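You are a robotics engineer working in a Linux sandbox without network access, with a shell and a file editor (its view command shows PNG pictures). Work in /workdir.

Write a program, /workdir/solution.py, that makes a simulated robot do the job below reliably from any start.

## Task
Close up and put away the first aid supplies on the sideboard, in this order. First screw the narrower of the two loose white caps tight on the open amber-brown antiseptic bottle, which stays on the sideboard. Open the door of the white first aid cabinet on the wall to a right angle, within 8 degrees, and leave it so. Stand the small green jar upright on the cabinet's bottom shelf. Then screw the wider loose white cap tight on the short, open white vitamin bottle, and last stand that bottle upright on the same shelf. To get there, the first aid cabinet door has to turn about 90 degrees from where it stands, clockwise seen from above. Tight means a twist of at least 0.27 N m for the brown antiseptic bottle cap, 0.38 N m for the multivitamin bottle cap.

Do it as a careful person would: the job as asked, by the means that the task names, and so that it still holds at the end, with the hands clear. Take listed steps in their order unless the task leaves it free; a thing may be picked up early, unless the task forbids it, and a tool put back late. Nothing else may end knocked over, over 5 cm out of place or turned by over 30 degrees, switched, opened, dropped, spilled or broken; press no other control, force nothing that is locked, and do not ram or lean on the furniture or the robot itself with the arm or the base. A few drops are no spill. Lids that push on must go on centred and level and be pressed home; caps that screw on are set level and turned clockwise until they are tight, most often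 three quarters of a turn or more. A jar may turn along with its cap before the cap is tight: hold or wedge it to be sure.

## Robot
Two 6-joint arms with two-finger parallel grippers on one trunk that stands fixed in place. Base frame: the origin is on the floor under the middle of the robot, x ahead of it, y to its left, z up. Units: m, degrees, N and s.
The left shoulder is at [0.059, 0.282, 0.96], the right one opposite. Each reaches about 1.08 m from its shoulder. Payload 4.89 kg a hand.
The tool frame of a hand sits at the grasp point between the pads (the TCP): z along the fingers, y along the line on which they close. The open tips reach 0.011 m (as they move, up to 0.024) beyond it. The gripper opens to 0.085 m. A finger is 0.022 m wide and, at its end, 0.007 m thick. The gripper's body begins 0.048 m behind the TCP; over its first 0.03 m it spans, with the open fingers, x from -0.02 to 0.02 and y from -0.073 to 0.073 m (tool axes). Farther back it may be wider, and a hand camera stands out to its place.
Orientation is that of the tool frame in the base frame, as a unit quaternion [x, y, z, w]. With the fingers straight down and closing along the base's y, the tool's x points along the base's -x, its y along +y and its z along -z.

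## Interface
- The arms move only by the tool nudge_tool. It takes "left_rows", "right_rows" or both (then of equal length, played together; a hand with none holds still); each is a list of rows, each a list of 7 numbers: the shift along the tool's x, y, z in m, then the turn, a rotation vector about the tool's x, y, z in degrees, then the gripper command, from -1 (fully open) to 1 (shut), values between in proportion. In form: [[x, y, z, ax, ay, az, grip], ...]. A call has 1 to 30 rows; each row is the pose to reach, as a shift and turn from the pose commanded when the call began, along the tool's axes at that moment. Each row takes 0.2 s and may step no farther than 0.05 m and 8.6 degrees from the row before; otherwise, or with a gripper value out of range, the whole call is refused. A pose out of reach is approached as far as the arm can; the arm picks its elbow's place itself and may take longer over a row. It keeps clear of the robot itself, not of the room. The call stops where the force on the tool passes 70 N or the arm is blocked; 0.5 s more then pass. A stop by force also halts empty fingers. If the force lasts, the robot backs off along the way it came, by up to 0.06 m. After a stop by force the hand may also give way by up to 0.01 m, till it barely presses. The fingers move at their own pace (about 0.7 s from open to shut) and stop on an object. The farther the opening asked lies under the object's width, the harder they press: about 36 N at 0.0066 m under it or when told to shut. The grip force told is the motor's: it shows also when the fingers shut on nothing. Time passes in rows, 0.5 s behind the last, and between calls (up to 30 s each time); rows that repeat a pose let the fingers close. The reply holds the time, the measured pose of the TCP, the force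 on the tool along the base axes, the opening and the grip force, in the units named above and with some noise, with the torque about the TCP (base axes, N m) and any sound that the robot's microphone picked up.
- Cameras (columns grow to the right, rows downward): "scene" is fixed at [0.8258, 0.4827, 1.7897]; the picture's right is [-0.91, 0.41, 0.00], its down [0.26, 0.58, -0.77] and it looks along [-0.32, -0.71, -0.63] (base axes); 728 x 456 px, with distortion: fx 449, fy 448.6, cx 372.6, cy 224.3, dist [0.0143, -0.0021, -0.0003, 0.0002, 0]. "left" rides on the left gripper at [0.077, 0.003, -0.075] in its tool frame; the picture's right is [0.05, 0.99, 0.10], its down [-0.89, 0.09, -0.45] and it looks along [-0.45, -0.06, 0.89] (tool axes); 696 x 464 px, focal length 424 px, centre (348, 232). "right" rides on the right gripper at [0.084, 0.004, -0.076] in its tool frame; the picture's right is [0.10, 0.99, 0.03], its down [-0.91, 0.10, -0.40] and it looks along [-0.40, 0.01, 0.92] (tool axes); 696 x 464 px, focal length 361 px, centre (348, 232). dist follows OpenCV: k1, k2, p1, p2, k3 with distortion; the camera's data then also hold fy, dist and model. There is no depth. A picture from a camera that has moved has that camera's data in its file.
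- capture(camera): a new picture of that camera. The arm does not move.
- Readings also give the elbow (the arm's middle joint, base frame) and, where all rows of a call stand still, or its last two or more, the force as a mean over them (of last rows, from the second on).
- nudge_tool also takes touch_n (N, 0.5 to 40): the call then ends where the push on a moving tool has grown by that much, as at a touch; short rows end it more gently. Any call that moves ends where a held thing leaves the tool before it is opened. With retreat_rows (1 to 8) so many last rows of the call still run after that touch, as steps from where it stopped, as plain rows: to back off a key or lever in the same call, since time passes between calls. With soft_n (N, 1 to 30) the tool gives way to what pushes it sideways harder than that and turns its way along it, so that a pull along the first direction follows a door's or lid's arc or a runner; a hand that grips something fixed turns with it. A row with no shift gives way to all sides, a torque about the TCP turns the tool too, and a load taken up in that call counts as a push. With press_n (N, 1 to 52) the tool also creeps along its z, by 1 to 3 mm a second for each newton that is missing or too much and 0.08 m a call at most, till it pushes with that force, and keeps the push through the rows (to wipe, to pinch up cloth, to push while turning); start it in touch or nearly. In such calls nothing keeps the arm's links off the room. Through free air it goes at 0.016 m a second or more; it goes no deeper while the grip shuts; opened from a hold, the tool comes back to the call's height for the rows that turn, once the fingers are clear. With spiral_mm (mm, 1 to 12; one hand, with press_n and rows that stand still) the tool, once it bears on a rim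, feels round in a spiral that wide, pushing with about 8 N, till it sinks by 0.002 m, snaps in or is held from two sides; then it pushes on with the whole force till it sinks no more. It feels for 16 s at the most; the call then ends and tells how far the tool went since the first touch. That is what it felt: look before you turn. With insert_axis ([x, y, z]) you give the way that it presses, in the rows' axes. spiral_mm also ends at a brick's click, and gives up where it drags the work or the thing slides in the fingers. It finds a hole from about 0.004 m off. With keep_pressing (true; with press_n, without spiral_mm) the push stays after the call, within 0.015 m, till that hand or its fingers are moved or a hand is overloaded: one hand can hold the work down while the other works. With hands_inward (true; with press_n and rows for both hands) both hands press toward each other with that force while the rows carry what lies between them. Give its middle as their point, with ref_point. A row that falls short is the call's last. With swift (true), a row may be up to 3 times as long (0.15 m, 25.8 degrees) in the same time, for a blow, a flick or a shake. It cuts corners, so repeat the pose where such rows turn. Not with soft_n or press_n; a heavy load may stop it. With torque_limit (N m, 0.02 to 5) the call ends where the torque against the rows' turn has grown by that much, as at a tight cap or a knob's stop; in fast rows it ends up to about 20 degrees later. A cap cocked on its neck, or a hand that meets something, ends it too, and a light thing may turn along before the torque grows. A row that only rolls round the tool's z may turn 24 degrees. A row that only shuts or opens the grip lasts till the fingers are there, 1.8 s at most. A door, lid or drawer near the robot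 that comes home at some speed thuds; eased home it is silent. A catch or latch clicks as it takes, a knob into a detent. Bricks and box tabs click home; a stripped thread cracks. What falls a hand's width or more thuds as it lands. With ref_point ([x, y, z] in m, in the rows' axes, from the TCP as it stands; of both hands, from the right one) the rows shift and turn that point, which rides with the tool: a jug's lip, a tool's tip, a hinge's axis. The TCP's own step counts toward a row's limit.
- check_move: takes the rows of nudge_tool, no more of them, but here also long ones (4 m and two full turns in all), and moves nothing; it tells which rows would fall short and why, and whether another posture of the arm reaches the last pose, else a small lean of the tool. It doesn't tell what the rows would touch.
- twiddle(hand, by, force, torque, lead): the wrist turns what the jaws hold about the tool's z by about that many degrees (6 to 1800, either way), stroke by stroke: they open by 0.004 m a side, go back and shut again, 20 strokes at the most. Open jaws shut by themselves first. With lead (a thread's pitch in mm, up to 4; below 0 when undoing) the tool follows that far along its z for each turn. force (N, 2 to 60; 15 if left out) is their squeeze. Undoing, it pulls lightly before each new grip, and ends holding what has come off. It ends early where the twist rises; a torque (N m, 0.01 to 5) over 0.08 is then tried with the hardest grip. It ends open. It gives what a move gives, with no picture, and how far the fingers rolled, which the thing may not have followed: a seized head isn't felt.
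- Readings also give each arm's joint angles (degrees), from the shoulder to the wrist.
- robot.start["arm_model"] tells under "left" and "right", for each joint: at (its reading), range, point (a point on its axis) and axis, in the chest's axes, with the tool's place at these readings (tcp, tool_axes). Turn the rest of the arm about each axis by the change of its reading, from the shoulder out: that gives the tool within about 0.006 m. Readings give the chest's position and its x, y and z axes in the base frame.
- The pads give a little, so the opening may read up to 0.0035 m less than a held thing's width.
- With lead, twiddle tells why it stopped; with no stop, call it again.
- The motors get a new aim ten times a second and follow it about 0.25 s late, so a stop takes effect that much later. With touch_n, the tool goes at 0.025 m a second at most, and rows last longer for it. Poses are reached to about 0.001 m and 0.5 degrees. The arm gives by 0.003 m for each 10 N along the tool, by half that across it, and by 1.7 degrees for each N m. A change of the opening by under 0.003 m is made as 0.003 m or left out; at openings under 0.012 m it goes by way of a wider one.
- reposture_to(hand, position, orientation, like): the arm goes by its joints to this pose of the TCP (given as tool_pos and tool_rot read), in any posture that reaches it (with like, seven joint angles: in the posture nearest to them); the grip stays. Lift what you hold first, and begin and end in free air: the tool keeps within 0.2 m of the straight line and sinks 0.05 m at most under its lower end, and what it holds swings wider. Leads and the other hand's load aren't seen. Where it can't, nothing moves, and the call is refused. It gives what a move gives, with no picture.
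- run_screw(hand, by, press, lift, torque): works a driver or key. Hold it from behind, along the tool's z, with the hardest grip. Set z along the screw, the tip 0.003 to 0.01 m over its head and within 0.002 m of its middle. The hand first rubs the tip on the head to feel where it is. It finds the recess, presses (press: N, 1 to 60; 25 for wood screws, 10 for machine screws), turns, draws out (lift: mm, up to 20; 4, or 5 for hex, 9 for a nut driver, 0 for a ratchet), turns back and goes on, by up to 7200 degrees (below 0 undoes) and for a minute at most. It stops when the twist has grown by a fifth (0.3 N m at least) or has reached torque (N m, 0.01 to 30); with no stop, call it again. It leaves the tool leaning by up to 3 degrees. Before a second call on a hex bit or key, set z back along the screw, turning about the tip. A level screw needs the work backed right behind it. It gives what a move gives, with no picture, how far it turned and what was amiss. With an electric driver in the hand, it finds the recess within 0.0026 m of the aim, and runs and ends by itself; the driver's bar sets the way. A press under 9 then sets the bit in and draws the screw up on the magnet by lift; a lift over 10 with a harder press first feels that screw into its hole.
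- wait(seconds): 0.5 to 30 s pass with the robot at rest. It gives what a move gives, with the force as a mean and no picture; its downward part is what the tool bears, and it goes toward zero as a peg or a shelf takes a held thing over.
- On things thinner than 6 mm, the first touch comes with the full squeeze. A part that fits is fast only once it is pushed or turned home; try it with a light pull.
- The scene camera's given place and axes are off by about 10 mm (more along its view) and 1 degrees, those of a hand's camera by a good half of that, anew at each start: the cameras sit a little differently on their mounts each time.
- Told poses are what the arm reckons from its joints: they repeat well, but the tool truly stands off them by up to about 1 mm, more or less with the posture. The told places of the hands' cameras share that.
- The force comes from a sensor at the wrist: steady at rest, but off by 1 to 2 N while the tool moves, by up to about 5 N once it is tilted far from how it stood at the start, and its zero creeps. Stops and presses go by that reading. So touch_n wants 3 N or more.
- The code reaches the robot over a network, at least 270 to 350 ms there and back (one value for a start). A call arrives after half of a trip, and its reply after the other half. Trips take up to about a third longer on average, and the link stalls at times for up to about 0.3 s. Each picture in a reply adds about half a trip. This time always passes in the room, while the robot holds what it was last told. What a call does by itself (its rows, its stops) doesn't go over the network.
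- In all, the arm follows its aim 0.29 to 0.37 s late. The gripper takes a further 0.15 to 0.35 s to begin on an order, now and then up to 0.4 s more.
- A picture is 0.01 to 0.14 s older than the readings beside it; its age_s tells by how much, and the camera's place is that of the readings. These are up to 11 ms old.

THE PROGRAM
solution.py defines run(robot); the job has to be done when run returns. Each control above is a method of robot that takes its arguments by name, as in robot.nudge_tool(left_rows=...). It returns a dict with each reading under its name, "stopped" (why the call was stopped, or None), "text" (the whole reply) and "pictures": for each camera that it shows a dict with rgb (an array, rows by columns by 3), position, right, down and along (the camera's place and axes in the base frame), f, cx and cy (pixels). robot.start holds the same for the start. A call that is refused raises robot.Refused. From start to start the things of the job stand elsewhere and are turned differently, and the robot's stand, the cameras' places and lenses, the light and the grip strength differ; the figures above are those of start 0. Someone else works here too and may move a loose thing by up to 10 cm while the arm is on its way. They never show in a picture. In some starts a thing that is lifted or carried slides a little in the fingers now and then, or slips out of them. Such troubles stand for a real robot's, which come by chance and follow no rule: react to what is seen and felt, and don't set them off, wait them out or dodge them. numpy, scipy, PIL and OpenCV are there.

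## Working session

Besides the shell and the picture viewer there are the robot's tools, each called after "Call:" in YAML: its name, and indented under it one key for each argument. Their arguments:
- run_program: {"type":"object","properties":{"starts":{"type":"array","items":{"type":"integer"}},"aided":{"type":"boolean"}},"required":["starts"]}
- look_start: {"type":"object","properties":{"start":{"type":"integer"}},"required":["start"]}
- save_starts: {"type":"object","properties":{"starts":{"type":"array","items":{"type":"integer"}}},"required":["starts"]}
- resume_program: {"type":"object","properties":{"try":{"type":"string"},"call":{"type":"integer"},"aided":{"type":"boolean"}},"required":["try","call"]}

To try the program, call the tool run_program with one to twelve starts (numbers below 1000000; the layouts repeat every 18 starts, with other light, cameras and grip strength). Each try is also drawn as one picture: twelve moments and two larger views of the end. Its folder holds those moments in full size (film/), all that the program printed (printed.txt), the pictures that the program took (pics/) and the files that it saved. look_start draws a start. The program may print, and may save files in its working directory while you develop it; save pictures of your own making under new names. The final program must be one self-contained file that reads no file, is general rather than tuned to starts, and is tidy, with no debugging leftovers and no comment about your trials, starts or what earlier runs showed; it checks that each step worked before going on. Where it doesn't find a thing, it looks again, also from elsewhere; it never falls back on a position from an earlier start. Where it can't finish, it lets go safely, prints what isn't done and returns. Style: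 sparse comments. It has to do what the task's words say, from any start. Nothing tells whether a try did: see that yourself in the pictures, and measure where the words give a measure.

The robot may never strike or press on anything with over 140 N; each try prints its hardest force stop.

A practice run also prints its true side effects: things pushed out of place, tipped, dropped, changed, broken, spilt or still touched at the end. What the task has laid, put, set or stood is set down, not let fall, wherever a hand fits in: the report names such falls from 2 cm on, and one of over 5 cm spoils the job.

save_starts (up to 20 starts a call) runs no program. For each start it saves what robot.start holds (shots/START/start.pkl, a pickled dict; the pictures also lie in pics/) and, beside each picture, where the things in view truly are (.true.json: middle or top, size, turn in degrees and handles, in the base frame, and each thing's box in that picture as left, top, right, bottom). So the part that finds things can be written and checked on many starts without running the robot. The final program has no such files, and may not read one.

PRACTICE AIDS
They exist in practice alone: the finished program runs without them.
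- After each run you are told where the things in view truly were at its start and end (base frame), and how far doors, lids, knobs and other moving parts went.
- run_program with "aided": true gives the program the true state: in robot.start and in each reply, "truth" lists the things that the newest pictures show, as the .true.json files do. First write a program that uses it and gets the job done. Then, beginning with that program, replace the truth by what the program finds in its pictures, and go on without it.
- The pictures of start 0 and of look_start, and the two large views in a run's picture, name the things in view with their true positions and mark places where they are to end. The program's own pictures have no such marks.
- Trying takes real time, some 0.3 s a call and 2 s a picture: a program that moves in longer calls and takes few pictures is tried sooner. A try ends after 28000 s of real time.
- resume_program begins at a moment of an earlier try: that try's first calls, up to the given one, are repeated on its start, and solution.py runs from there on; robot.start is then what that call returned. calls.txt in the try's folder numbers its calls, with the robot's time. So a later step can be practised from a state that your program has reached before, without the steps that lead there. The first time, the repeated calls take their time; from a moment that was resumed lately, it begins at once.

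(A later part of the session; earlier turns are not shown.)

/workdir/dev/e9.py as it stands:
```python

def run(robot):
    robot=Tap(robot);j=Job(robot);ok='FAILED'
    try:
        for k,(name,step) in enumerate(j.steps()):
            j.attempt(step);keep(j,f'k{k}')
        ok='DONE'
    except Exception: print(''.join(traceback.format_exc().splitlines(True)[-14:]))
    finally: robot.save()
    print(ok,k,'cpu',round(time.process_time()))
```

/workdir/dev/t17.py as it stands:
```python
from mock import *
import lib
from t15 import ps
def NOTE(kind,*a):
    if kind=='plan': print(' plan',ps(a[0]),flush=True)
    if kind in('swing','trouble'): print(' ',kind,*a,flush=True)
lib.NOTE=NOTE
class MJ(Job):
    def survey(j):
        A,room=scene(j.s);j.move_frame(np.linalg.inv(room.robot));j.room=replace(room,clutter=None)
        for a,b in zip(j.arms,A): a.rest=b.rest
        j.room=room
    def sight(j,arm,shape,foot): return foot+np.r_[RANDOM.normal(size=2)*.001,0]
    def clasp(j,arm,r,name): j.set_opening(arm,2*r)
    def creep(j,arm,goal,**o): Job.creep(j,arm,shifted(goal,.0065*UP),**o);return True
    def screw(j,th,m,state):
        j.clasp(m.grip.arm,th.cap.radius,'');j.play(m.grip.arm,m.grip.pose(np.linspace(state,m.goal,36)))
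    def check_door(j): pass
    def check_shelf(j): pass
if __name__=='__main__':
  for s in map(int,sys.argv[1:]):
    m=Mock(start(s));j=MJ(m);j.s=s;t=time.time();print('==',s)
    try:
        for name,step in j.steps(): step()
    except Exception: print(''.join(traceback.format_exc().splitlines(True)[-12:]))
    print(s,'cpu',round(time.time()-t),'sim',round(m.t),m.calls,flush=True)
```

```bash
cd /workdir && wc -l src/*.py dev/h.py dev/e9.py dev/lib.py dev/t17.py dev/mock.py && cat src/p1_geometry.py
```

```text
   483 src/p1_geometry.py
   287 src/p2_pictures.py
   115 src/p3_things.py
   405 src/p4_plans.py
   201 src/p5_motion.py
   284 src/p6_job.py
    61 dev/h.py
    10 dev/e9.py
    66 dev/lib.py
    26 dev/t17.py
    41 dev/mock.py
  1979 total
"""Cap two bottles, open the wall cabinet and stand the supplies on its bottom shelf.

All work is done in a room frame found from the pictures: origin at the back right corner of the
sideboard's top, x into the wall, y to the left, z up. Units are metres and radians. A pose is a
4 x 4 matrix, and most helpers take whole batches of poses or points.
"""
import itertools
from contextlib import contextmanager, suppress
from dataclasses import dataclass, field, replace
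from functools import cached_property, lru_cache

import cv2
import numpy as np
from scipy import ndimage
from scipy.optimize import least_squares
from scipy.spatial.distance import cdist
from scipy.spatial.transform import Rotation

DEG = np.pi / 180
AHEAD, LEFT, UP = np.eye(3)
RANDOM = np.random.default_rng(0)

TABLE_DEPTH, TABLE_LENGTH, USUAL_TABLE_HEIGHT = 0.418, 1.4, 0.8

# Cabinet sizes; places are counted from the lower end of the hinge.
DOOR_WIDTH, DOOR_HEIGHT, DOOR_THICKNESS, CABINET_DEPTH = 0.358, 0.456, 0.016, 0.147
KNOB, KNOB_RADIUS = np.array([-0.0255, -0.3128, 0.1825]), 0.016
LETTERING = np.array([0.0, -0.159, 0.329])
PANEL, SHELF_TOP, SHELF_ROOM = 0.012, 0.010, 0.138

UPPER_ARM, FOREARM, WRIST_SIDE, WRIST_LINK, TOOL_LENGTH = 0.425, 0.392, 0.134, 0.1, 0.242
JOINT_LOW = np.array([-170, -95, 2, -66, -170, -175]) * DEG
JOINT_HIGH = np.array([170, 112, 164, 273, 170, 175]) * DEG
JOINT_RESERVE = np.array([1.5, 2, 12, 2, 26, 6]) * DEG
OPEN, NARROW = 0.085, 0.014
GUARD = 0.026  # the controller keeps this far from the other arm's links


class Trouble(Exception):
    """A step did not work out; it may work after a new look."""


@dataclass(frozen=True)
class Shape:
    """A round thing; its visible outline is given as (radius, height) from the foot upwards."""
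    name: str
    radius: float
    height: float
    outline: tuple
    colour: str = "white"
    coloured_from: float = 0.0

    def radius_at(self, z):
        radii, heights = zip(*self.outline)
        return np.interp(z, heights, radii, left=0, right=0)


@dataclass(frozen=True)
class Thread:
    """A cap for a bottle: the height at which it starts to bite and the twist that it needs."""
    cap: Shape
    bottle: Shape
    seat: float
    twist: float

    @cached_property
    def closed(self):
        home = self.seat - 1.1 * PITCH
        outline = [ring for ring in self.bottle.outline if ring[1] < home] + [(self.bottle.radius_at(home), home - 0.0002)]
        outline += [(radius, home + z) for radius, z in self.cap.outline]
        return replace(self.bottle, height=home + self.cap.height, outline=tuple(outline))


BROWN = Shape("antiseptic bottle", 0.025, 0.132,
              ((0.022, 0), (0.0253, 0.005), (0.0252, 0.085), (0.0228, 0.099), (0.0172, 0.108),
               (0.011, 0.1165), (0.0108, 0.132)), "amber", 0.075)
VITAMIN = Shape("vitamin bottle", 0.026, 0.096,
                ((0.0233, 0), (0.0265, 0.005), (0.0266, 0.06), (0.024, 0.069), (0.0192, 0.078),
                 (0.0192, 0.088)))
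JAR = Shape("green jar", 0.0215, 0.054,
            ((0.0188, 0), (0.0212, 0.0035), (0.021, 0.024), (0.016, 0.036), (0.018, 0.04),
             (0.0176, 0.0535)), "green")
NARROW_CAP = Shape("narrow cap", 0.015, 0.016, ((0.015, 0), (0.0152, 0.016)))
WIDE_CAP = Shape("wide cap", 0.022, 0.018, ((0.022, 0), (0.0215, 0.016), (0.0205, 0.018)))
BROWN_THREAD, VITAMIN_THREAD = Thread(NARROW_CAP, BROWN, 0.123, 0.27), Thread(WIDE_CAP, VITAMIN, 0.0845, 0.38)
PITCH = 0.003


# ---------------------------------------------------------------- geometry

def unit(v):
    return v / np.maximum(np.linalg.norm(v, axis=-1, keepdims=True), 1e-12)


def vector(x, y, z):
    return np.stack(np.broadcast_arrays(x, y, z), -1).astype(float)


def make_pose(rotation=np.eye(3), place=np.zeros(3)):
    pose = np.zeros(np.broadcast_shapes(np.shape(rotation)[:-2], np.shape(place)[:-1]) + (4, 4))
    pose[..., :3, :3], pose[..., :3, 3], pose[..., 3, 3] = rotation, place, 1
    return pose


def yaw_pose(yaw, place=np.zeros(3)):
    c, s = np.cos(yaw), np.sin(yaw)
    return make_pose(np.stack([vector(c, s, 0), vector(-s, c, 0), vector(0 * c, 0, 1)], -1), place)


def small_pose(twist):
    return make_pose(Rotation.from_rotvec(twist[3:]).as_matrix(), twist[:3])


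def shifted(pose, by):
    return make_pose(pose[..., :3, :3], pose[..., :3, 3] + by)


def apply(pose, points):
    return np.einsum("...ij,...j->...i", pose[..., :3, :3], points) + pose[..., :3, 3]


def grid(*axes):
    return np.stack(np.meshgrid(*axes, indexing="ij"), -1).reshape(-1, len(axes))


def circle(radius, height, count):
    turn = np.arange(count) * 2 * np.pi / count
    return vector(radius * np.cos(turn), radius * np.sin(turn), height)


def box_distance(points, low, high):
    over = [np.maximum(low[k] - points[..., k], points[..., k] - high[k]) for k in range(3)]
    outside = np.sqrt(sum(np.maximum(o, 0) ** 2 for o in over))
    return outside + np.minimum(np.maximum.reduce(over), 0)


def post_distance(points, foot, radius, height):
    out = np.hypot(points[..., 0] - foot[0], points[..., 1] - foot[1]) - radius
    over = np.abs(points[..., 2] - foot[2] - height / 2) - height / 2
    return np.hypot(np.maximum(out, 0), np.maximum(over, 0)) + np.minimum(np.maximum(out, over), 0)


# ---------------------------------------------------------------- arm model

def tip_reach(width):
    """How far the fingertips stand beyond the TCP at this opening."""
    return np.sqrt(0.0572 ** 2 - (width / 2 - 0.005) ** 2) - 0.033


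def hand_balls(width):
    """Balls (x, y, z, radius) in the tool frame that cover the gripper and its camera."""
    tip, half = tip_reach(width), width / 2
    balls = [(0, 0, z, 0.04) for z in (-0.2, -0.17, -0.14, -0.115)]
    balls += [(0.08, 0, -0.099, 0.02), (0.052, 0, -0.113, 0.012), (0, 0, -0.076, 0.028)]
    for s in (-1, 1):
        knuckle = np.array([0, s * (half + 0.019), tip - 0.05, 0.015])
        root = np.array([0, s * 0.056, 2 * tip - 0.11, 0.016])
        balls += [*np.linspace(knuckle, root, 3), (0, s * 0.022, -0.078, 0.026),
                  (0, s * (half + 0.009), tip - 0.044, 0.014),
                  (0, s * (half / 2 + 0.011), tip / 2 - 0.062, 0.02)]
        balls += [(-0.043, s * 0.007, z, 0.0125) for z in (-0.094, -0.112)]
        for x in (-1, 1):
            balls += [(x * 0.008, s * (half + 0.004), tip - 0.0035, 0.004),
                      (x * 0.005, s * (half + 0.007), tip - 0.013, 0.0075),
                      (x * 0.005, s * (half + 0.007), tip - 0.027, 0.0075)]
    return np.array(balls)


# Balls over the links: (share of the upper arm, of the forearm, inward, along the wrist, radius).
UPPER_BALLS = ([(0, 0, 0, 0, 0.078), (0, 0, 0.07, 0, 0.066), (0, 0, 0.145, 0, 0.074),
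                (1, 0, 0.145, 0, 0.072), (1, 0, 0.08, 0, 0.064), (1, 0, 0.03, 0, 0.058)]
               + [(t, 0, 0.138, 0, 0.056) for t in np.linspace(0.13, 0.87, 8)])
FOREARM_BALLS = [(1, t, 0.007, 0, 0.042) for t in np.linspace(0.03, 0.9, 11)]
WRIST_BALLS = [(1, 1, -0.012, 0, 0.048), (1, 1, 0.035, 0, 0.045), (1, 1, 0.085, 0, 0.045),
               (1, 1, WRIST_SIDE, -0.016, 0.049), (1, 1, WRIST_SIDE, 0.025, 0.045),
               (1, 1, WRIST_SIDE, 0.062, 0.045)]
LINK_BALLS = np.array(UPPER_BALLS + FOREARM_BALLS + WRIST_BALLS)
WRIST_END_BALLS = np.array([(0, 0, -0.258, 0.049), (0, 0, -0.228, 0.044)])


@lru_cache(64)
def tool_balls(width):
    return np.vstack([WRIST_END_BALLS, hand_balls(width)])


class Arm:
    """Kinematics and last known state of one arm."""

    def __init__(self, name, base):
        self.name, self.side = name, 1 if name == "left" else -1
        self.base_on_robot = self.base = make_pose(place=base)
        self.joints = self.pose = self.aim = self.force = self.torque = self.rest = None
        self.width = self.opening = OPEN

    def plane(self, q1):
        """Forward and outward directions of the plane in which the arm bends."""
        heading = np.arctan2(self.base[1, 0], self.base[0, 0]) - self.side * q1
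        c, s = np.cos(heading), np.sin(heading)
        return vector(c, s, 0), self.side * vector(-s, c, 0)

    def chain(self, joints):
        forward, outward = self.plane(joints[..., 0])
        _, q2, q3, q4, q5, q6 = np.moveaxis(joints, -1, 0)[..., None]
        upper = UPPER_ARM * (np.sin(q2) * forward + np.cos(q2) * UP)
        fore = FOREARM * (np.sin(q2 + q3) * forward + np.cos(q2 + q3) * UP)
        dip = q2 + q3 - q4
        wrist = np.cos(dip) * forward - np.sin(dip) * UP
        z = -np.cos(q5) * outward - np.sin(q5) * (np.sin(dip) * forward + np.cos(dip) * UP)
        x = -wrist * np.cos(q6) + self.side * np.cross(z, wrist) * np.sin(q6)
        tcp = (self.base[:3, 3] + upper + fore - WRIST_SIDE * outward + WRIST_LINK * wrist
               + TOOL_LENGTH * z)
        links = np.stack([upper, fore, -outward, wrist], -2)
        return links, make_pose(np.stack([x, np.cross(z, x), z], -1), tcp)

    def forward(self, joints):
        return self.chain(joints)[1]

    def inverse(self, pose, posture):
        """Joints for a posture (signs of wrist and shoulder); NaN where out of reach."""
        flip, shoulder = posture
        z = pose[..., :3, 2]
        centre = pose[..., :3, 3] - TOOL_LENGTH * z - self.base[:3, 3]
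        local = centre @ self.base[:3, :3]
        with np.errstate(invalid="ignore"):
            skew = np.arcsin(WRIST_SIDE / np.hypot(local[..., 0], local[..., 1]))
            q1 = (-self.side * np.arctan2(local[..., 1], local[..., 0])
                  - np.where(shoulder > 0, skew, np.pi - skew))
            forward, outward = self.plane(q1)
            q5 = flip * np.arccos(np.clip(-np.sum(z * outward, -1), -1, 1))
            dip = np.arctan2(-flip * np.sum(z * forward, -1), -flip * z[..., 2])
            out = np.sum(centre * forward, -1) - WRIST_LINK * np.cos(dip)
            high = centre[..., 2] + WRIST_LINK * np.sin(dip)
            q3 = np.arccos((out ** 2 + high ** 2 - UPPER_ARM ** 2 - FOREARM ** 2)
                           / (2 * UPPER_ARM * FOREARM))
        q2 = np.arctan2(out, high) - np.arctan2(FOREARM * np.sin(q3),
                                                UPPER_ARM + FOREARM * np.cos(q3))
        wrist = np.cos(dip)[..., None] * forward - np.sin(dip)[..., None] * UP
        x = pose[..., :3, 0]
        q6 = np.arctan2(self.side * np.sum(np.cross(z, wrist) * x, -1), -np.sum(wrist * x, -1))
        middle = (JOINT_LOW + JOINT_HIGH) / 2
        joints = np.stack([q1, q2, q3, q2 + q3 - dip, q5, q6], -1)
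        joints = (joints - middle + np.pi) % (2 * np.pi) - np.pi + middle
        usable = within_limits(joints) & (np.abs(posture_measures(joints)) > 1).all(-1)
        return np.where(usable[..., None], joints, np.nan)

    def balls(self, joints, on_tool):
        """Centres and radii of the balls over the links, then of those on the tool."""
        links, tool = self.chain(joints)
        moved = on_tool[:, :3] @ np.swapaxes(tool[..., :3, :3], -1, -2) + tool[..., None, :3, 3]
        centres = np.concatenate([self.base[:3, 3] + LINK_BALLS[:, :4] @ links, moved], -2)
        return centres, np.concatenate([LINK_BALLS[:, 4], on_tool[:, 3]])


def within_limits(joints):
    return ((joints > JOINT_LOW + JOINT_RESERVE) & (joints < JOINT_HIGH - JOINT_RESERVE)).all(-1)


def posture_measures(joints):
    """Signed distances from the wrist and shoulder singularities; under 1 is too near."""
    _, q2, q3, q4, q5, _ = np.moveaxis(joints, -1, 0)
    out = UPPER_ARM * np.sin(q2) + FOREARM * np.sin(q2 + q3) + WRIST_LINK * np.cos(q2 + q3 - q4)
    return np.stack([q5 / (12 * DEG), out / 0.06], -1)


def posture_of(joints):
    return tuple(np.sign(posture_measures(joints)))


# ---------------------------------------------------------------- room model

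CELL = 0.004
FIELD_CORNER = np.array([-0.5, -0.08, 0.0])
FIELD_CELLS = (126, 251, 76)
TALLEST_CLUTTER = 0.24


def distance_field(filled):
    return (ndimage.distance_transform_edt(~filled) - 0.5) * CELL


@dataclass(frozen=True)
class Room:
    """What is known of the surroundings. Whatever has not been seen yet counts as blocked."""
    robot: np.ndarray
    hinge: np.ndarray = None
    door: float = 0.0
    clutter: np.ndarray = None
    things: dict = field(default_factory=dict)
    shelf_boxes: tuple = (((.05,-.115,0),(.13,-.035,.12)),)

    def without(self, *shapes):
        return replace(self, things={s: p for s, p in self.things.items() if s not in shapes})

    def with_thing(self, shape, foot):
        return replace(self, things={**self.things, shape: np.asarray(foot, float)})

    @cached_property
    def boxes(self):
        seen_to = 0 if self.clutter is None else FIELD_CORNER[1] + CELL * FIELD_CELLS[1] - 0.06
        boxes = [((0, -9, -9), (9, 9, 9)),
                 ((-TABLE_DEPTH - 0.025, 0, -9), (0, TABLE_LENGTH, -0.06)),
                 ((-TABLE_DEPTH, seen_to, 0), (0, TABLE_LENGTH, TALLEST_CLUTTER))]
        if self.hinge is None:
            return boxes + [((-0.2, -9, TALLEST_CLUTTER), (0, 9, 9))]
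        front, wide, high = DOOR_THICKNESS, DOOR_WIDTH + 0.002, DOOR_HEIGHT + 0.002
        carcass = [((front, -wide, -0.002), (1, 0.002, SHELF_TOP)),
                   ((front, -wide, SHELF_TOP + SHELF_ROOM), (1, 0.002, high)),
                   ((front, -wide, 0), (1, PANEL - wide, high)),
                   ((front, -2 * PANEL, 0), (1, 0.002, high)), *self.shelf_boxes]
        return boxes + [(self.hinge + low, self.hinge + top) for low, top in carcass]

    def door_distance(self, points, angle, knob=True):
        local = apply(yaw_pose(angle), points - self.hinge)
        gap = box_distance(local, (0, -DOOR_WIDTH, 0), (DOOR_THICKNESS, 0, DOOR_HEIGHT))
        return np.minimum(gap, np.linalg.norm(local - KNOB, axis=-1) - 0.018) if knob else gap

    def loose_distance(self, points):
        gaps = [post_distance(points, foot, shape.radius, shape.height + 0.004)
                for shape, foot in self.things.items()]
        if self.clutter is not None:
            index = (points - FIELD_CORNER) / CELL
            inside = np.clip(index, 0, np.array(FIELD_CELLS) - 1)
            near = self.clutter[tuple(np.moveaxis(np.rint(inside).astype(int), -1, 0))]
            gaps.append(near + 0.7 * CELL * np.abs(index - inside).max(-1))
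        return np.minimum.reduce(gaps + [np.ones(points.shape[:-1])])

    def fixed_distance(self, points):
        return np.minimum.reduce([box_distance(points, *box) for box in self.boxes])

    def trunk_distance(self, points):
        local = apply(np.linalg.inv(self.robot), points)
        return np.minimum.reduce([box_distance(local, (-0.15, -0.57, 0), (0.15, 0.57, 0.8)),
                                  post_distance(local, (-0.1, 0, 0.8), 0.04, 0.75),
                                  box_distance(local, (-0.13, -0.11, 1.45), (0.05, 0.11, 1.64))])


@dataclass(frozen=True)
class Space:
    """The room as one arm meets it. `low` is for hands whose grip keeps them off the sideboard."""
    arm: Arm
    room: Room
    width: float
    other: tuple
    load: np.ndarray = None
    low: bool = False

    def clearance(self, joints, door=None):
        """Least gap for each row of joints, -1 for NaN. With door angles, the knob is held."""
        gaps = np.full(joints.shape[:-1], -1.0)
        valid = np.isfinite(joints).all(-1)
        angles = np.broadcast_to(self.room.door if door is None else door, valid.shape)[valid]
        joints = joints[valid]
        parts = [self.gaps(joints[k:k + 400], angles[k:k + 400, None], door is None)
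                 for k in range(0, len(joints), 400)]
        gaps[valid] = np.concatenate(parts or [[]])
        return gaps

    def gaps(self, joints, door, knob):
        own = tool_balls(self.width)
        centres, radii = self.arm.balls(joints, own if self.load is None else np.vstack([own, self.load]))
        gap = box_distance(centres, (-TABLE_DEPTH, 0, -9), (0, TABLE_LENGTH, 0))
        if self.low:
            hand = slice(len(LINK_BALLS), len(LINK_BALLS) + len(own))
            gap[:, hand] += (gap[:, hand] > own[:, 3] + 0.002) | (own[:, 2] > -0.02)
            gap[:, hand.stop:] = 1
        gap = np.minimum.reduce([gap, self.room.fixed_distance(centres), self.room.loose_distance(centres),
                                 self.room.trunk_distance(centres) - 0.01])
        if self.room.hinge is not None:
            gap = np.minimum(gap, self.room.door_distance(centres, door, knob))
        if self.other is not None:
            near = box_distance(centres, self.other[0].min(0), self.other[0].max(0)) < 0.14 + radii
            hands = (np.nonzero(near)[1] >= len(LINK_BALLS))[:, None]
            apart = cdist(centres[near], self.other[0]) - self.other[1]
            apart[:, len(LINK_BALLS):] += GUARD * hands
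            gap[near] = np.minimum(gap[near], apart.min(-1) - GUARD - 0.002)
        least = (gap - radii).min(-1)
        upper, fore = len(UPPER_BALLS), len(UPPER_BALLS) + len(FOREARM_BALLS)
        for a, b in ((slice(upper), slice(fore, None)), (slice(upper, fore), slice(len(LINK_BALLS) + 2, None))):
            square = ((centres[:, a] ** 2).sum(-1)[:, :, None] + (centres[:, b] ** 2).sum(-1)[:, None]
                      - 2 * centres[:, a] @ np.swapaxes(centres[:, b], 1, 2))
            apart = np.sqrt(np.abs(square)) - radii[a, None] - radii[b]
            least = np.minimum(least, 2 * (apart.min((1, 2)) - 0.02))
        return least


# ---------------------------------------------------------------- path search

class Search:
    """Two-tree random search through any set of coordinates that can be turned into joints."""

    def __init__(self, space, low, high, scale, to_joints=np.asarray):
        self.space, self.to_joints = space, to_joints
        self.low, self.high, self.scale = np.array(low), np.array(high), np.array(scale)
        self.margin, self.ends, self.crossings = 0.0, [], None

    def length(self, path):
        return np.linalg.norm(np.diff(path, axis=0) * self.scale, axis=1).sum()

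    def advance(self, a, b):
        """The farthest free state on the way from a to b, and whether that is b."""
        states = np.linspace(a, b, int(self.length([a, b]) / max(self.margin, 0.008)) + 3)
        joints = self.to_joints(states)
        margin = np.full(len(states), self.margin)
        for end, gap in self.ends:
            away = np.linalg.norm((states - end) * self.scale, axis=1)
            margin = np.minimum(margin, gap - 0.001 + 0.1 * np.maximum(away - 0.02, 0))
        step = np.abs(np.diff(joints, axis=0)).max(-1)
        measures = posture_measures(joints)
        singular = np.abs(measures[1:]) < 1
        # A singularity is crossed only where the goal asks for it, and briskly.
        brisk = self.crossings & (np.abs(np.diff(measures, axis=0)) > 3 * step[:, None])
        free = (self.space.clearance(joints[1:]) >= margin[1:]) & (step < 0.3) & (brisk | ~singular).all(-1)
        stops = np.flatnonzero(np.logical_and.accumulate(free) & ~singular.any(-1)) + 1
        if len(stops) and stops[-1] == len(step):
            return b, True
        return states[stops[-2]] if len(stops) > 1 else a, False

    def grow(self, start, goal, tries):
        trees = [([start], [None]), ([goal], [None])]
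        for turn in range(tries):
            target, tips = RANDOM.uniform(self.low, self.high), []
            for states, parents in (trees[turn % 2], trees[1 - turn % 2]):
                near = np.argmin(np.linalg.norm((np.array(states) - target) * self.scale, axis=1))
                if not tips:
                    moved = RANDOM.random(len(start)) < RANDOM.choice([0.5, 1])
                    target = states[near] + (target - states[near]) * moved * RANDOM.uniform(0.2, 0.8)
                target, arrived = self.advance(states[near], target)
                if self.length([states[near], target]) < 0.005 and not (arrived and tips):
                    break
                states.append(target)
                parents.append(near)
                tips.append(arrived)
            if tips[1:] == [True]:
                return branch(*trees[0])[::-1] + branch(*trees[1])[1:]
        return None

    def shorten(self, path):
        for _ in range(60):
            if len(path) < 3:
                break
            i, j = sorted(RANDOM.choice(len(path) - 1, 2, replace=False))
            a = path[i] + (path[i + 1] - path[i]) * RANDOM.random()
            b = path[j] + (path[j + 1] - path[j]) * RANDOM.random()
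            if (self.length([a, b]) < 0.95 * self.length([a, *path[i + 1:j + 1], b])
                    and (np.abs(posture_measures(self.to_joints(a))) > 1).all() and self.advance(a, b)[1]):
                path = path[:i + 1] + [a, b] + path[j + 1:]
        short, i = [path[0]], 0
        while i < len(path) - 1:
            i = next((j for j in range(len(path) - 1, i + 1, -1) if self.advance(path[i], path[j])[1]), i + 1)
            short.append(path[i])
        return short

    def path(self, start, goal, margins, tries=400, choice=3):
        """Corner states of a free path that keeps the first of the margins it can; else None."""
        ends = self.to_joints(np.array([start, goal]))
        gaps, measures = self.space.clearance(ends), posture_measures(ends)
        if gaps[0] < -0.02 or gaps[1] < -0.002:
            return None
        self.ends = list(zip((start, goal), gaps))
        self.crossings = measures[0] * np.sign(measures[1]) < 1
        for self.margin in margins:
            if self.advance(start, goal)[1]:
                return [start, goal]
            found = []
            while len(found) < choice and (path := self.grow(start, goal, tries)):
                found.append(self.shorten(path))
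            if found:
                return min(found, key=self.length)
        return None


def branch(states, parents):
    path, k = [], len(states) - 1
    while k is not None:
        path.append(states[k])
        k = parents[k]
    return path


def joint_path(space, start, goal, quick=False):
    search = Search(space, JOINT_LOW + JOINT_RESERVE, JOINT_HIGH - JOINT_RESERVE,
                    (0.7, 0.7, 0.5, 0.28, 0.26, 0.1))
    return search.path(start, goal, (0.014,), 300, 1) if quick else search.path(start, goal, (0.035, 0.02, 0.012, 0.01))
```

```bash
cd /workdir && cat src/p4_plans.py
```

```text
# ---------------------------------------------------------------- planning

POSTURES = {(1, 1): 0, (-1, 1): 0.1, (1, -1): 1, (-1, -1): 1}
YAWS = np.arange(-180, 180, 10) * DEG
STANDOFF, LIFT, EXTRA_MOVE = 0.07, 0.01, 2.5

# Ways to take each thing: (pitch of the hand in degrees, camera above or below, height, cost).
CAP_GRIPS = ((90, -1, 0.0025, 0), (80, -1, 0.0044, 0.4), (70, -1, 0.0062, 0.9), (55, -1, 0.0086, 2.0),
             (80, 1, 0.0044, 0.5), (70, 1, 0.0062, 1.0), (55, 1, 0.0086, 2.1))
BROWN_GRIPS = ((3, 1, 0.06, 0), (12, 1, 0.048, 0), (10, 1, 0.075, 0.3), (24, 1, 0.045, 0.2), (30, 1, 0.072, 0.5),
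               (28, -1, 0.058, 0), (22, -1, 0.075, 0.2), (35, -1, 0.072, 0.2))
VITAMIN_GRIPS = ((8, 1, 0.05, 0), (15, 1, 0.04, 0), (25, 1, 0.045, 0.3), (28, -1, 0.051, 0.1), (36, -1, 0.038, 0.1))
JAR_GRIPS = ((21, 1, 0.027, 0), (30, 1, 0.022, 0), (42, -1, 0.022, 0), (60, -1, 0.024, 0.2), (60, 1, 0.024, 0.2),
             (85, -1, 0.024, 0.2), (29, -1, 0.023, 0.3))
GRIPS = {BROWN: BROWN_GRIPS, BROWN_THREAD.closed: BROWN_GRIPS, NARROW_CAP: CAP_GRIPS, JAR: JAR_GRIPS,
         VITAMIN: VITAMIN_GRIPS, VITAMIN_THREAD.closed: VITAMIN_GRIPS, WIDE_CAP: CAP_GRIPS}


@dataclass(frozen=True, eq=False)
class Grip:
    """How a hand holds a thing. A state is the thing's foot and the hand's heading: x, y, z, yaw."""
    arm: Arm
    posture: tuple
    shape: Shape
    local: np.ndarray
    cost: float

    @property
    def opening(self):
        return round(2 * self.shape.radius + 0.014, 3)

    @cached_property
    def load(self):
        levels = np.linspace(0.006, self.shape.height - 0.003, int(self.shape.height / 0.03) + 2)
        centres = np.vstack([circle(self.shape.radius - 0.005, z, 8) for z in levels])
        return np.column_stack([apply(np.linalg.inv(self.local), centres), np.full(len(centres), 0.007)])

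    def pose(self, states, back=0.0):
        return yaw_pose(states[..., 3], states[..., :3]) @ self.local @ make_pose(place=-vector(0, 0, back))

    def joints(self, states, back=0.0):
        return self.arm.inverse(self.pose(states, back), self.posture)

    def state(self, pose, near):
        held = pose @ np.linalg.inv(self.local)
        return np.append(held[:3, 3], near[3] + wrapped(np.arctan2(held[1, 0], held[0, 0]) - near[3]))


@dataclass(frozen=True)
class Move:
    """A thing is taken at `start`, carried along `path` and lowered to `goal`.

    Where it arrives in another posture, the joints of `change` replace the first leg of the path.
    """
    grip: Grip
    start: np.ndarray
    path: list
    goal: np.ndarray
    arrival: Grip = None
    change: list = None

    def legs(self, start):
        if self.change is None:
            return [([start] + self.path, self.grip.joints)]
        return [([start, self.path[0]], self.grip.joints), (self.change, np.asarray), (self.path[1:], self.arrival.joints)]

    def undone(self, shape):
        return Move(replace(self.grip, shape=shape), self.goal, self.path[::-1], self.start)

    def swept(self):
        """Centres and radii of balls that cover all the room that the move needs."""
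        grip, states = self.grip, [self.start, *self.path, self.goal]
        joints = [grip.joints(np.linspace(a, b, 12)) for a, b in zip(states, states[1:])]
        joints += [grip.joints(end, np.linspace(0, 2 * STANDOFF, 6)) for end in (self.start, self.goal)]
        return grip.arm.balls(np.vstack(joints), np.vstack([tool_balls(grip.opening), grip.load]))


@dataclass(frozen=True)
class Swing:
    """A hand moves the door by its knob or pushes its inside. A state is door angle and slant."""
    arm: Arm
    posture: tuple
    hinge: np.ndarray
    pushes: bool
    roll: int

    def pose(self, states, back=0.0):
        angle, slant = states[..., 0], states[..., 1]
        if self.pushes:
            touch = vector(DOOR_THICKNESS + 0.011 * np.abs(np.sin(slant)) + 0.4 * back, 0.04 - DOOR_WIDTH, 0.06)
            at, behind = yaw_pose(slant + np.pi, touch), tip_reach(0) + 0.3 * back
        else:
            at, behind = yaw_pose(slant, KNOB), 0.01 + back
        hand = make_pose(np.column_stack([self.roll * LEFT, self.roll * UP, AHEAD]), vector(-behind, 0, 0))
        return yaw_pose(-angle, self.hinge) @ at @ hand

    def joints(self, states, back=0.0):
        return self.arm.inverse(self.pose(states, back), self.posture)

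    @property
    def opening(self):
        return NARROW if self.pushes else 0.05


@lru_cache(None)
def grips_of(shape, arm):
    grips = []
    for posture, (pitch, camera, height, cost) in itertools.product(POSTURES, GRIPS[shape]):
        z = vector(np.cos(pitch * DEG), 0, -np.sin(pitch * DEG))
        x = camera * np.cross(z, LEFT)
        depth = tip_reach(2 * shape.radius) if GRIPS[shape] is CAP_GRIPS else 0.007
        local = make_pose(np.column_stack([x, np.cross(z, x), z]), height * UP - depth * z)
        grips.append(Grip(arm, posture, shape, local, cost + POSTURES[posture]))
    return grips


def grips_for(shape, arms):
    return [grip for arm in arms for grip in grips_of(shape, arm)]


def headings(feet, yaws=YAWS):
    feet = np.reshape(feet, (-1, 3))
    return np.column_stack([np.repeat(feet, len(yaws), 0), np.tile(yaws, len(feet))])


def raised(states, by):
    return states + (0, 0, by, 0)


def way_in(goals):
    """States that lead from outside the cabinet to just over the goals."""
    inward = vector(np.cos(goals[..., 3]), np.sin(goals[..., 3]), 0) @ np.eye(3, 4)
    return np.linspace(raised(goals, LIFT) - 0.09 * inward, raised(goals, LIFT), 5)


def wrapped(angle):
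    return (angle + np.pi) % (2 * np.pi) - np.pi


def strain(gaps, joints):
    """Cost of poses that are close to something or to a singularity; infinite where not free."""
    cost = (3 * ramp(gaps, 0.02, 0.003) ** 2 + ramp(np.abs(joints[..., 4]), 25 * DEG, 12 * DEG)
            + ramp(joints[..., 2], 30 * DEG, 14 * DEG)
            + ramp(np.minimum(joints - JOINT_LOW, JOINT_HIGH - joints) - JOINT_RESERVE, 5 * DEG, 0).max(-1))
    return np.where(gaps > 0.003, cost, np.inf)


def run_strain(space, joints, door=None):
    """Strain of short runs of poses, which lie along the first axis."""
    gaps = np.where(np.abs(np.diff(joints, axis=0)).max((0, -1)) < 0.6, 1.0, -1.0)
    for row in joints:
        gaps = np.minimum(gaps, space.clearance(np.where(gaps[..., None] > 0.003, row, np.nan), door))
    return strain(gaps, joints).max(0)


def pairs(grip, starts, taking, goals, leaving, turn=None):
    """For each goal the cheapest start, with that turn between them if one is given: (cost, grip, start, goal)."""
    best, usable = np.argsort(taking)[:min(np.isfinite(taking).sum(), 300)], np.isfinite(leaving)
    if not len(best):
        return []
    starts, goals = starts[best], goals[usable]
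    sweep = cdist(grip.joints(goals), grip.joints(starts), "chebyshev")
    total = (grip.cost + leaving[usable, None] + taking[best] + np.where(sweep < 2.4, 0.4 * sweep, np.inf)
             + 2 * cdist(goals[:, :3], starts[:, :3]))
    if turn is not None:
        total[np.abs(wrapped(goals[:, 3:] - starts[:, 3] - turn)) > 6 * DEG] = np.inf
    starts = starts[total.argmin(1)]
    goals = np.column_stack([goals[:, :3], starts[:, 3] + wrapped(goals[:, 3] - starts[:, 3])])
    return [(cost, grip, start, goal) for cost, start, goal in zip(total.min(1), starts, goals) if cost < np.inf]


class Planner:
    """Works out how to do each step in a given room, with idle arms at rest.

    A plan is a list of shifts on the sideboard that prepare the step, and a list of the step's own moves.
    The shifts are planned for the door's `present` angle, if that is another.
    """

    def __init__(self, arms, room, present=None):
        self.arms, self.room, self.present = arms, room, present
        self.mover = self if present is None else Planner(arms, replace(room, door=present))
        self.ease, self.shifts = lru_cache(self.ease), lru_cache(self.shifts)

    def within(self, room):
        return Planner(self.arms, room, self.present)

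    def after(self, *moves):
        things = {**self.room.things, **{move.grip.shape: move.goal[:3] for move in moves}}
        return self.within(replace(self.room, things=things))

    def space(self, arm, width, room=None, beside=None, **options):
        other = self.arms[arm is self.arms[0]]
        return Space(arm, room or self.room, width, beside or other.balls(other.rest, tool_balls(NARROW)), **options)

    def access(self, grip, states, beside=None):
        """Strain of bringing the open hand round a thing, or of drawing it back."""
        space = self.space(grip.arm, grip.opening, self.room.without(grip.shape), beside, low=True)
        return run_strain(space, grip.joints(states, np.linspace(0, STANDOFF, 4)[:, None]))

    def carrying(self, grip, beside=None):
        return self.space(grip.arm, 2 * grip.shape.radius, self.room.without(grip.shape), beside,
                          load=grip.load, low=True)

    def reachable(self, hand, state, room=None, beside=None):
        space = self.space(hand.arm, hand.opening, room, beside)
        return joint_path(space, hand.arm.rest, hand.joints(state, STANDOFF), quick=True) is not None

    def route(self, grip, start, goal, ending=None, beside=None):
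        """A move that lifts the thing no higher than it must; else None."""
        if np.allclose(start, goal):
            return Move(grip, start, [], goal) if self.reachable(grip, goal, self.room.with_thing(grip.shape, goal[:3])) else None
        ending = ending or [raised(goal, LIFT)]
        lifted, last = raised(start, LIFT), ending[0]
        for extra in (0, 0.04, 0.16):
            low = np.minimum.reduce([lifted, last, (0.04 - TABLE_DEPTH, 0.04, 1, 9)]) - (0, 0, 0, 0.9)
            high = np.maximum.reduce([lifted, last, (-0.1, 0.5, 0, -9)]) + (0, 0, extra, 0.9)
            search = Search(self.carrying(grip, beside), low, high, (1, 1, 1, 0.3), grip.joints)
            if path := search.path(lifted, last, (0.016, 0.007), 120):
                free = all(self.reachable(grip, end, self.room.with_thing(grip.shape, end[:3]), beside)
                           for end in (start, goal))
                return Move(grip, start, path + ending[1:], goal) if free else None
        return None

    def reposturing(self, grip, start, goal, ending, arrival):
        """A move for a closed thing, during which the arm changes its posture; else None."""
        lifted = raised(start, LIFT)
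        change = joint_path(self.carrying(grip), grip.joints(lifted), arrival.joints(ending[0]))
        if change and self.reachable(grip, start, self.room.with_thing(grip.shape, start[:3])):
            return Move(grip, start, [lifted] + ending, goal, arrival, change)
        return None

    def ease(self, shape):
        """States of a thing where it stands and at all free spots, and their strain for each grip."""
        feet = grid(np.arange(0.012 + shape.radius - TABLE_DEPTH, -0.15, 0.025), np.arange(0.04, 0.58, 0.03), [0])
        gaps = self.room.without(shape).loose_distance(feet[:, None] + vector(0, 0, [0.005, 0.05, 0.1]))
        states = headings(np.vstack([self.room.things[shape], feet[gaps.min(1) > shape.radius + 0.015]]))
        brink = 1.2 * ramp(np.minimum(states[:, 0] + TABLE_DEPTH, states[:, 1]) - shape.radius, 0.06, 0.01)
        return states, {grip: self.access(grip, states) + brink for grip in grips_for(shape, self.arms)}

    def shifts(self, shape):
        """For each free spot, the ways to bring a thing there."""
        (states, ease), ways = self.ease(shape), {}
        for grip, costs in ease.items():
            for option in pairs(grip, states[:len(YAWS)], costs[:len(YAWS)], states, costs):
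                ways.setdefault(tuple(option[3][:3]), []).append(option)
        return ways

    def takings(self, shape):
        """As `ease`, but with the cost of first shifting the thing to each spot."""
        states, ease = self.ease(shape)
        extra = [min((option[0] for option in self.mover.shifts(shape).get(tuple(foot), [])), default=np.inf)
                 for foot in states[len(YAWS)::len(YAWS), :3]]
        extra = np.repeat(np.append(0, np.add(extra, EXTRA_MOVE)), len(YAWS))
        return states, {grip: costs + extra for grip, costs in ease.items()}

    def shift(self, shape, foot, turn=None):
        """A list of the move, if one is needed, that brings a thing to a place; None if none can."""
        if np.array_equal(foot, self.room.things[shape]):
            return []
        mover, starts, goals, options = self.mover, headings(self.room.things[shape]), headings(foot), []
        for grip in grips_for(shape, self.arms):
            taking, leaving = mover.access(grip, starts), mover.access(grip, goals)
            options += cheapest(pairs(grip, starts, taking, goals, leaving, turn), 1)
        move = first(mover.route(*option[1:]) for option in cheapest(options, 4))
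        return move and [move]

    def returning(self, shape, trail):
        """The plan to bring a thing to the first within reach of these places, each with its turn."""
        moves = first(self.shift(shape, earlier[:3], earlier[3]) for earlier in trail)
        return moves and ([], moves)

    def shelf_ease(self, shape):
        """States of a thing on the bottom shelf, and for each grip the strain of putting it there."""
        places = grid(shape.radius + np.array([0.031, 0.04]), np.arange(-0.32, -0.05, 0.0075), [SHELF_TOP])
        goals, ease = headings(self.room.hinge + places, np.arange(-54, 55, 6) * DEG), {}
        for grip in grips_for(shape, self.arms):
            release = self.access(grip, raised(goals, 0.002))
            joints = np.where(np.isfinite(release)[:, None], grip.joints(way_in(goals)), np.nan)
            ease[grip] = (release + run_strain(self.carrying(grip), joints)) / 2
        return goals, ease

    def shelving(self, shape, later=None):
        """The plan to stand a thing on the bottom shelf, leaving a good place for a later one."""
        (starts, takings), (goals, ease), options, crowding = self.takings(shape), self.shelf_ease(shape), [], 0
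        if later:
            others, costs = self.shelf_ease(later)
            costs = np.min([grip.cost + strains for grip, strains in costs.items()], 0)
            apart = np.abs(goals[:, 1:2] - others[:, 1])
            crowding = np.minimum((costs + np.interp(apart, (0, 0.075, 0.09), (50, 2, 0))).min(1), 50)
        for arrival, leaving in ease.items():
            leaving = leaving + crowding
            for spice in (0, 1 + 3 * RANDOM.random(len(starts))):
                options += cheapest(pairs(arrival, starts, takings[arrival] + spice, goals, leaving), 1)
            for grip, taking in takings.items():
                if grip.arm is arrival.arm and np.array_equal(grip.local, arrival.local):
                    options.append((3 * EXTRA_MOVE + grip.cost + taking.min() + leaving.min(),
                                    grip, starts[taking.argmin()], goals[leaving.argmin()], arrival))
        for _, grip, start, goal, *arrival in cheapest(options, 12):
            ending = list(way_in(goal)[[0, -1]])
            move = self.reposturing(grip, start, goal, ending, *arrival) if arrival else self.route(grip, start, goal, ending)
            if move and (shifts := self.shift(shape, start[:3])) is not None:
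                return shifts, [move]
        return None

    def turning(self, thread, grip, foot, beside):
        """The best clockwise stroke round a bottle's axis: (cost, grip, start, end)."""
        states = headings(foot + thread.seat * UP)
        joints = grip.joints(states + np.outer([-0.003, 0, 0], np.eye(4)[2])[:, None], [[0], [0.03], [STANDOFF]])
        room = self.room.without(thread.cap, thread.bottle)
        costs = run_strain(self.space(grip.arm, grip.opening, room, beside), joints)
        steady = np.abs(joints[0] - np.roll(joints[0], -1, 0)).max(-1) < 0.6
        ahead = np.maximum.accumulate([np.roll(np.where(steady, costs, np.inf), k) for k in range(14)])
        totals = (ahead + 18 / np.arange(0.01, 14)[:, None])[3:]
        steps, best = np.unravel_index(totals.argmin(), totals.shape)
        end = states[best] - (0, 0, 0, (steps + 3) * (YAWS[1] - YAWS[0]))
        return totals.min() + 2 * grip.cost, grip, states[best], end

    def capping(self, thread):
        """The plan to bring a bottle where both hands have room, to fetch its cap and to turn that."""
        states, takings = self.takings(thread.bottle)
        holds = [option for options in self.shifts(thread.bottle).values() for option in options]
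        for grip, costs in takings.items():
            holds += [(cost + grip.cost, grip, state, state) for cost, state in zip(costs, states) if cost < np.inf]
        bare, feet = self.within(self.room.without(thread.bottle)), states[::len(YAWS), :3]
        lying, over = headings(self.room.things[thread.cap]), headings(feet + thread.seat * UP, YAWS[::4])
        fetchers, screwers, headroom = {}, {}, {}
        for holder, screwer in (self.arms, self.arms[::-1]):
            grips = grips_of(thread.cap, screwer)
            fetchers[holder] = [grip for grip in grips if np.isfinite(bare.access(grip, lying)).any()]
            costs = np.array([3 * grip.cost + bare.access(grip, over).reshape(len(feet), -1).min(1) for grip in grips])
            for foot, cost in zip(feet, costs.T):
                screwers[holder, *foot] = [grips[k] for k in np.argsort(cost)[:8] if cost[k] < np.inf]
                headroom[holder, *foot] = cost.min() if fetchers[holder] else np.inf
        holds = [(cost + headroom[grip.arm, *goal[:3]] - 0.4 * RANDOM.gumbel(), cost, grip, start, goal)
                 for cost, grip, start, goal in holds]
        found = []
        for _, cost, hold, start, goal in cheapest(holds, 400):
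            beside = hold.arm.balls(hold.joints(goal), tool_balls(2 * thread.bottle.radius))
            turns = cheapest([self.turning(thread, grip, goal[:3], beside) for grip in screwers[hold.arm, *goal[:3]]], 1)
            held, seats = self.within(self.room.with_thing(thread.bottle, goal[:3])), headings(goal[:3] + thread.seat * UP)
            fetches = []
            for grip in fetchers[hold.arm] if turns else []:
                if np.isfinite(taking := held.access(grip, lying, beside)).any():
                    fetches += pairs(grip, lying, taking, seats, bare.access(grip, seats, beside))
            for fetch in cheapest(fetches, 1):
                found.append((cost + fetch[0] + turns[0][0], (hold, start, goal), fetch[1:], turns[0][1:], beside))
            if len(found) > 40:
                break
        for _, hold, (grip, take, seat), (screw, begin, end), beside in cheapest(found, 12):
            hover = grip.state(grip.pose(seat, STANDOFF), seat)
            if ((bring := self.route(*hold)) and (fetch := self.after(bring).route(grip, take, seat, [hover], beside))
                    and (shifts := self.shift(thread.bottle, bring.start[:3])) is not None
                    and self.after(bring, fetch).reachable(screw, begin, None, beside)):
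                return shifts, [bring, fetch, Move(screw, begin, [], end)]
        return None

    def swings(self, start, end):
        """Ways to turn the door from one angle towards another: (cost, swing, states)."""
        angles = np.linspace(start, end, int(abs(end - start) / (5 * DEG)) + 2)
        slants = np.arange(-70, 71, 7) * DEG
        states, options = grid(angles, slants).reshape(len(angles), -1, 2), []
        for arm, posture, pushes, roll in itertools.product(self.arms, POSTURES, (False, end > start > 0.3), (1, -1)):
            swing = Swing(arm, posture, self.room.hinge, pushes, roll)
            space, joints = self.space(arm, swing.opening), swing.joints(states)
            door = angles[:, None] + 2 * DEG * pushes
            along = (strain(space.clearance(joints, door), joints) + slants ** 2) / len(angles)
            if not np.isfinite(along[0]).any():
                continue
            ends = run_strain(space, swing.joints(states, np.linspace(0, STANDOFF, 4)[:, None, None]), door) / 3
            costs, paths = POSTURES[posture] + pushes + ends[0] + slants ** 2, states[0][:, None]
            for k in range(1, len(angles)):
                change = np.abs(slants[:, None] - slants)
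                smooth = (np.abs(joints[k][:, None] - joints[k - 1]).max(-1) < 0.4) & (change < 8 * DEG)
                totals = np.where(smooth, costs + 0.5 * change, np.inf)
                costs = totals.min(1) + along[k]
                paths = np.concatenate([paths[totals.argmin(1)], states[k][:, None]], 1)
                best = np.argmin(costs + ends[k])
                options.append((costs[best] + ends[k, best], swing, paths[best]))
        return cheapest(options, len(options))

    def opening(self, target):
        """The next swing of the door: all the way, or to where another swing can finish."""
        def usable(swing, states):
            return all(self.reachable(swing, state, replace(self.room, door=state[0])) for state in states[[0, -1]])

        @lru_cache(None)
        def finish(angle):
            whole = [option for option in self.swings(angle, target) if option[2][-1, 0] == target]
            return first(option for option in whole[:4] if usable(*option[1:])) or (np.inf,)

        if finish(self.room.door)[1:]:
            return finish(self.room.door)[1:]
        parts = [(cost + finish(states[-1, 0])[0], swing, states) for cost, swing, states
                 in self.swings(self.room.door, target) if len(states) % 2 and states[-1, 0] < target - 0.2]
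        return first(option[1:] for option in cheapest(parts, 6) if usable(*option[1:]))


def cheapest(options, count):
    return sorted((option for option in options if option[0] < np.inf), key=lambda option: option[0])[:count]


def first(results):
    return next(filter(None, results), None)
```

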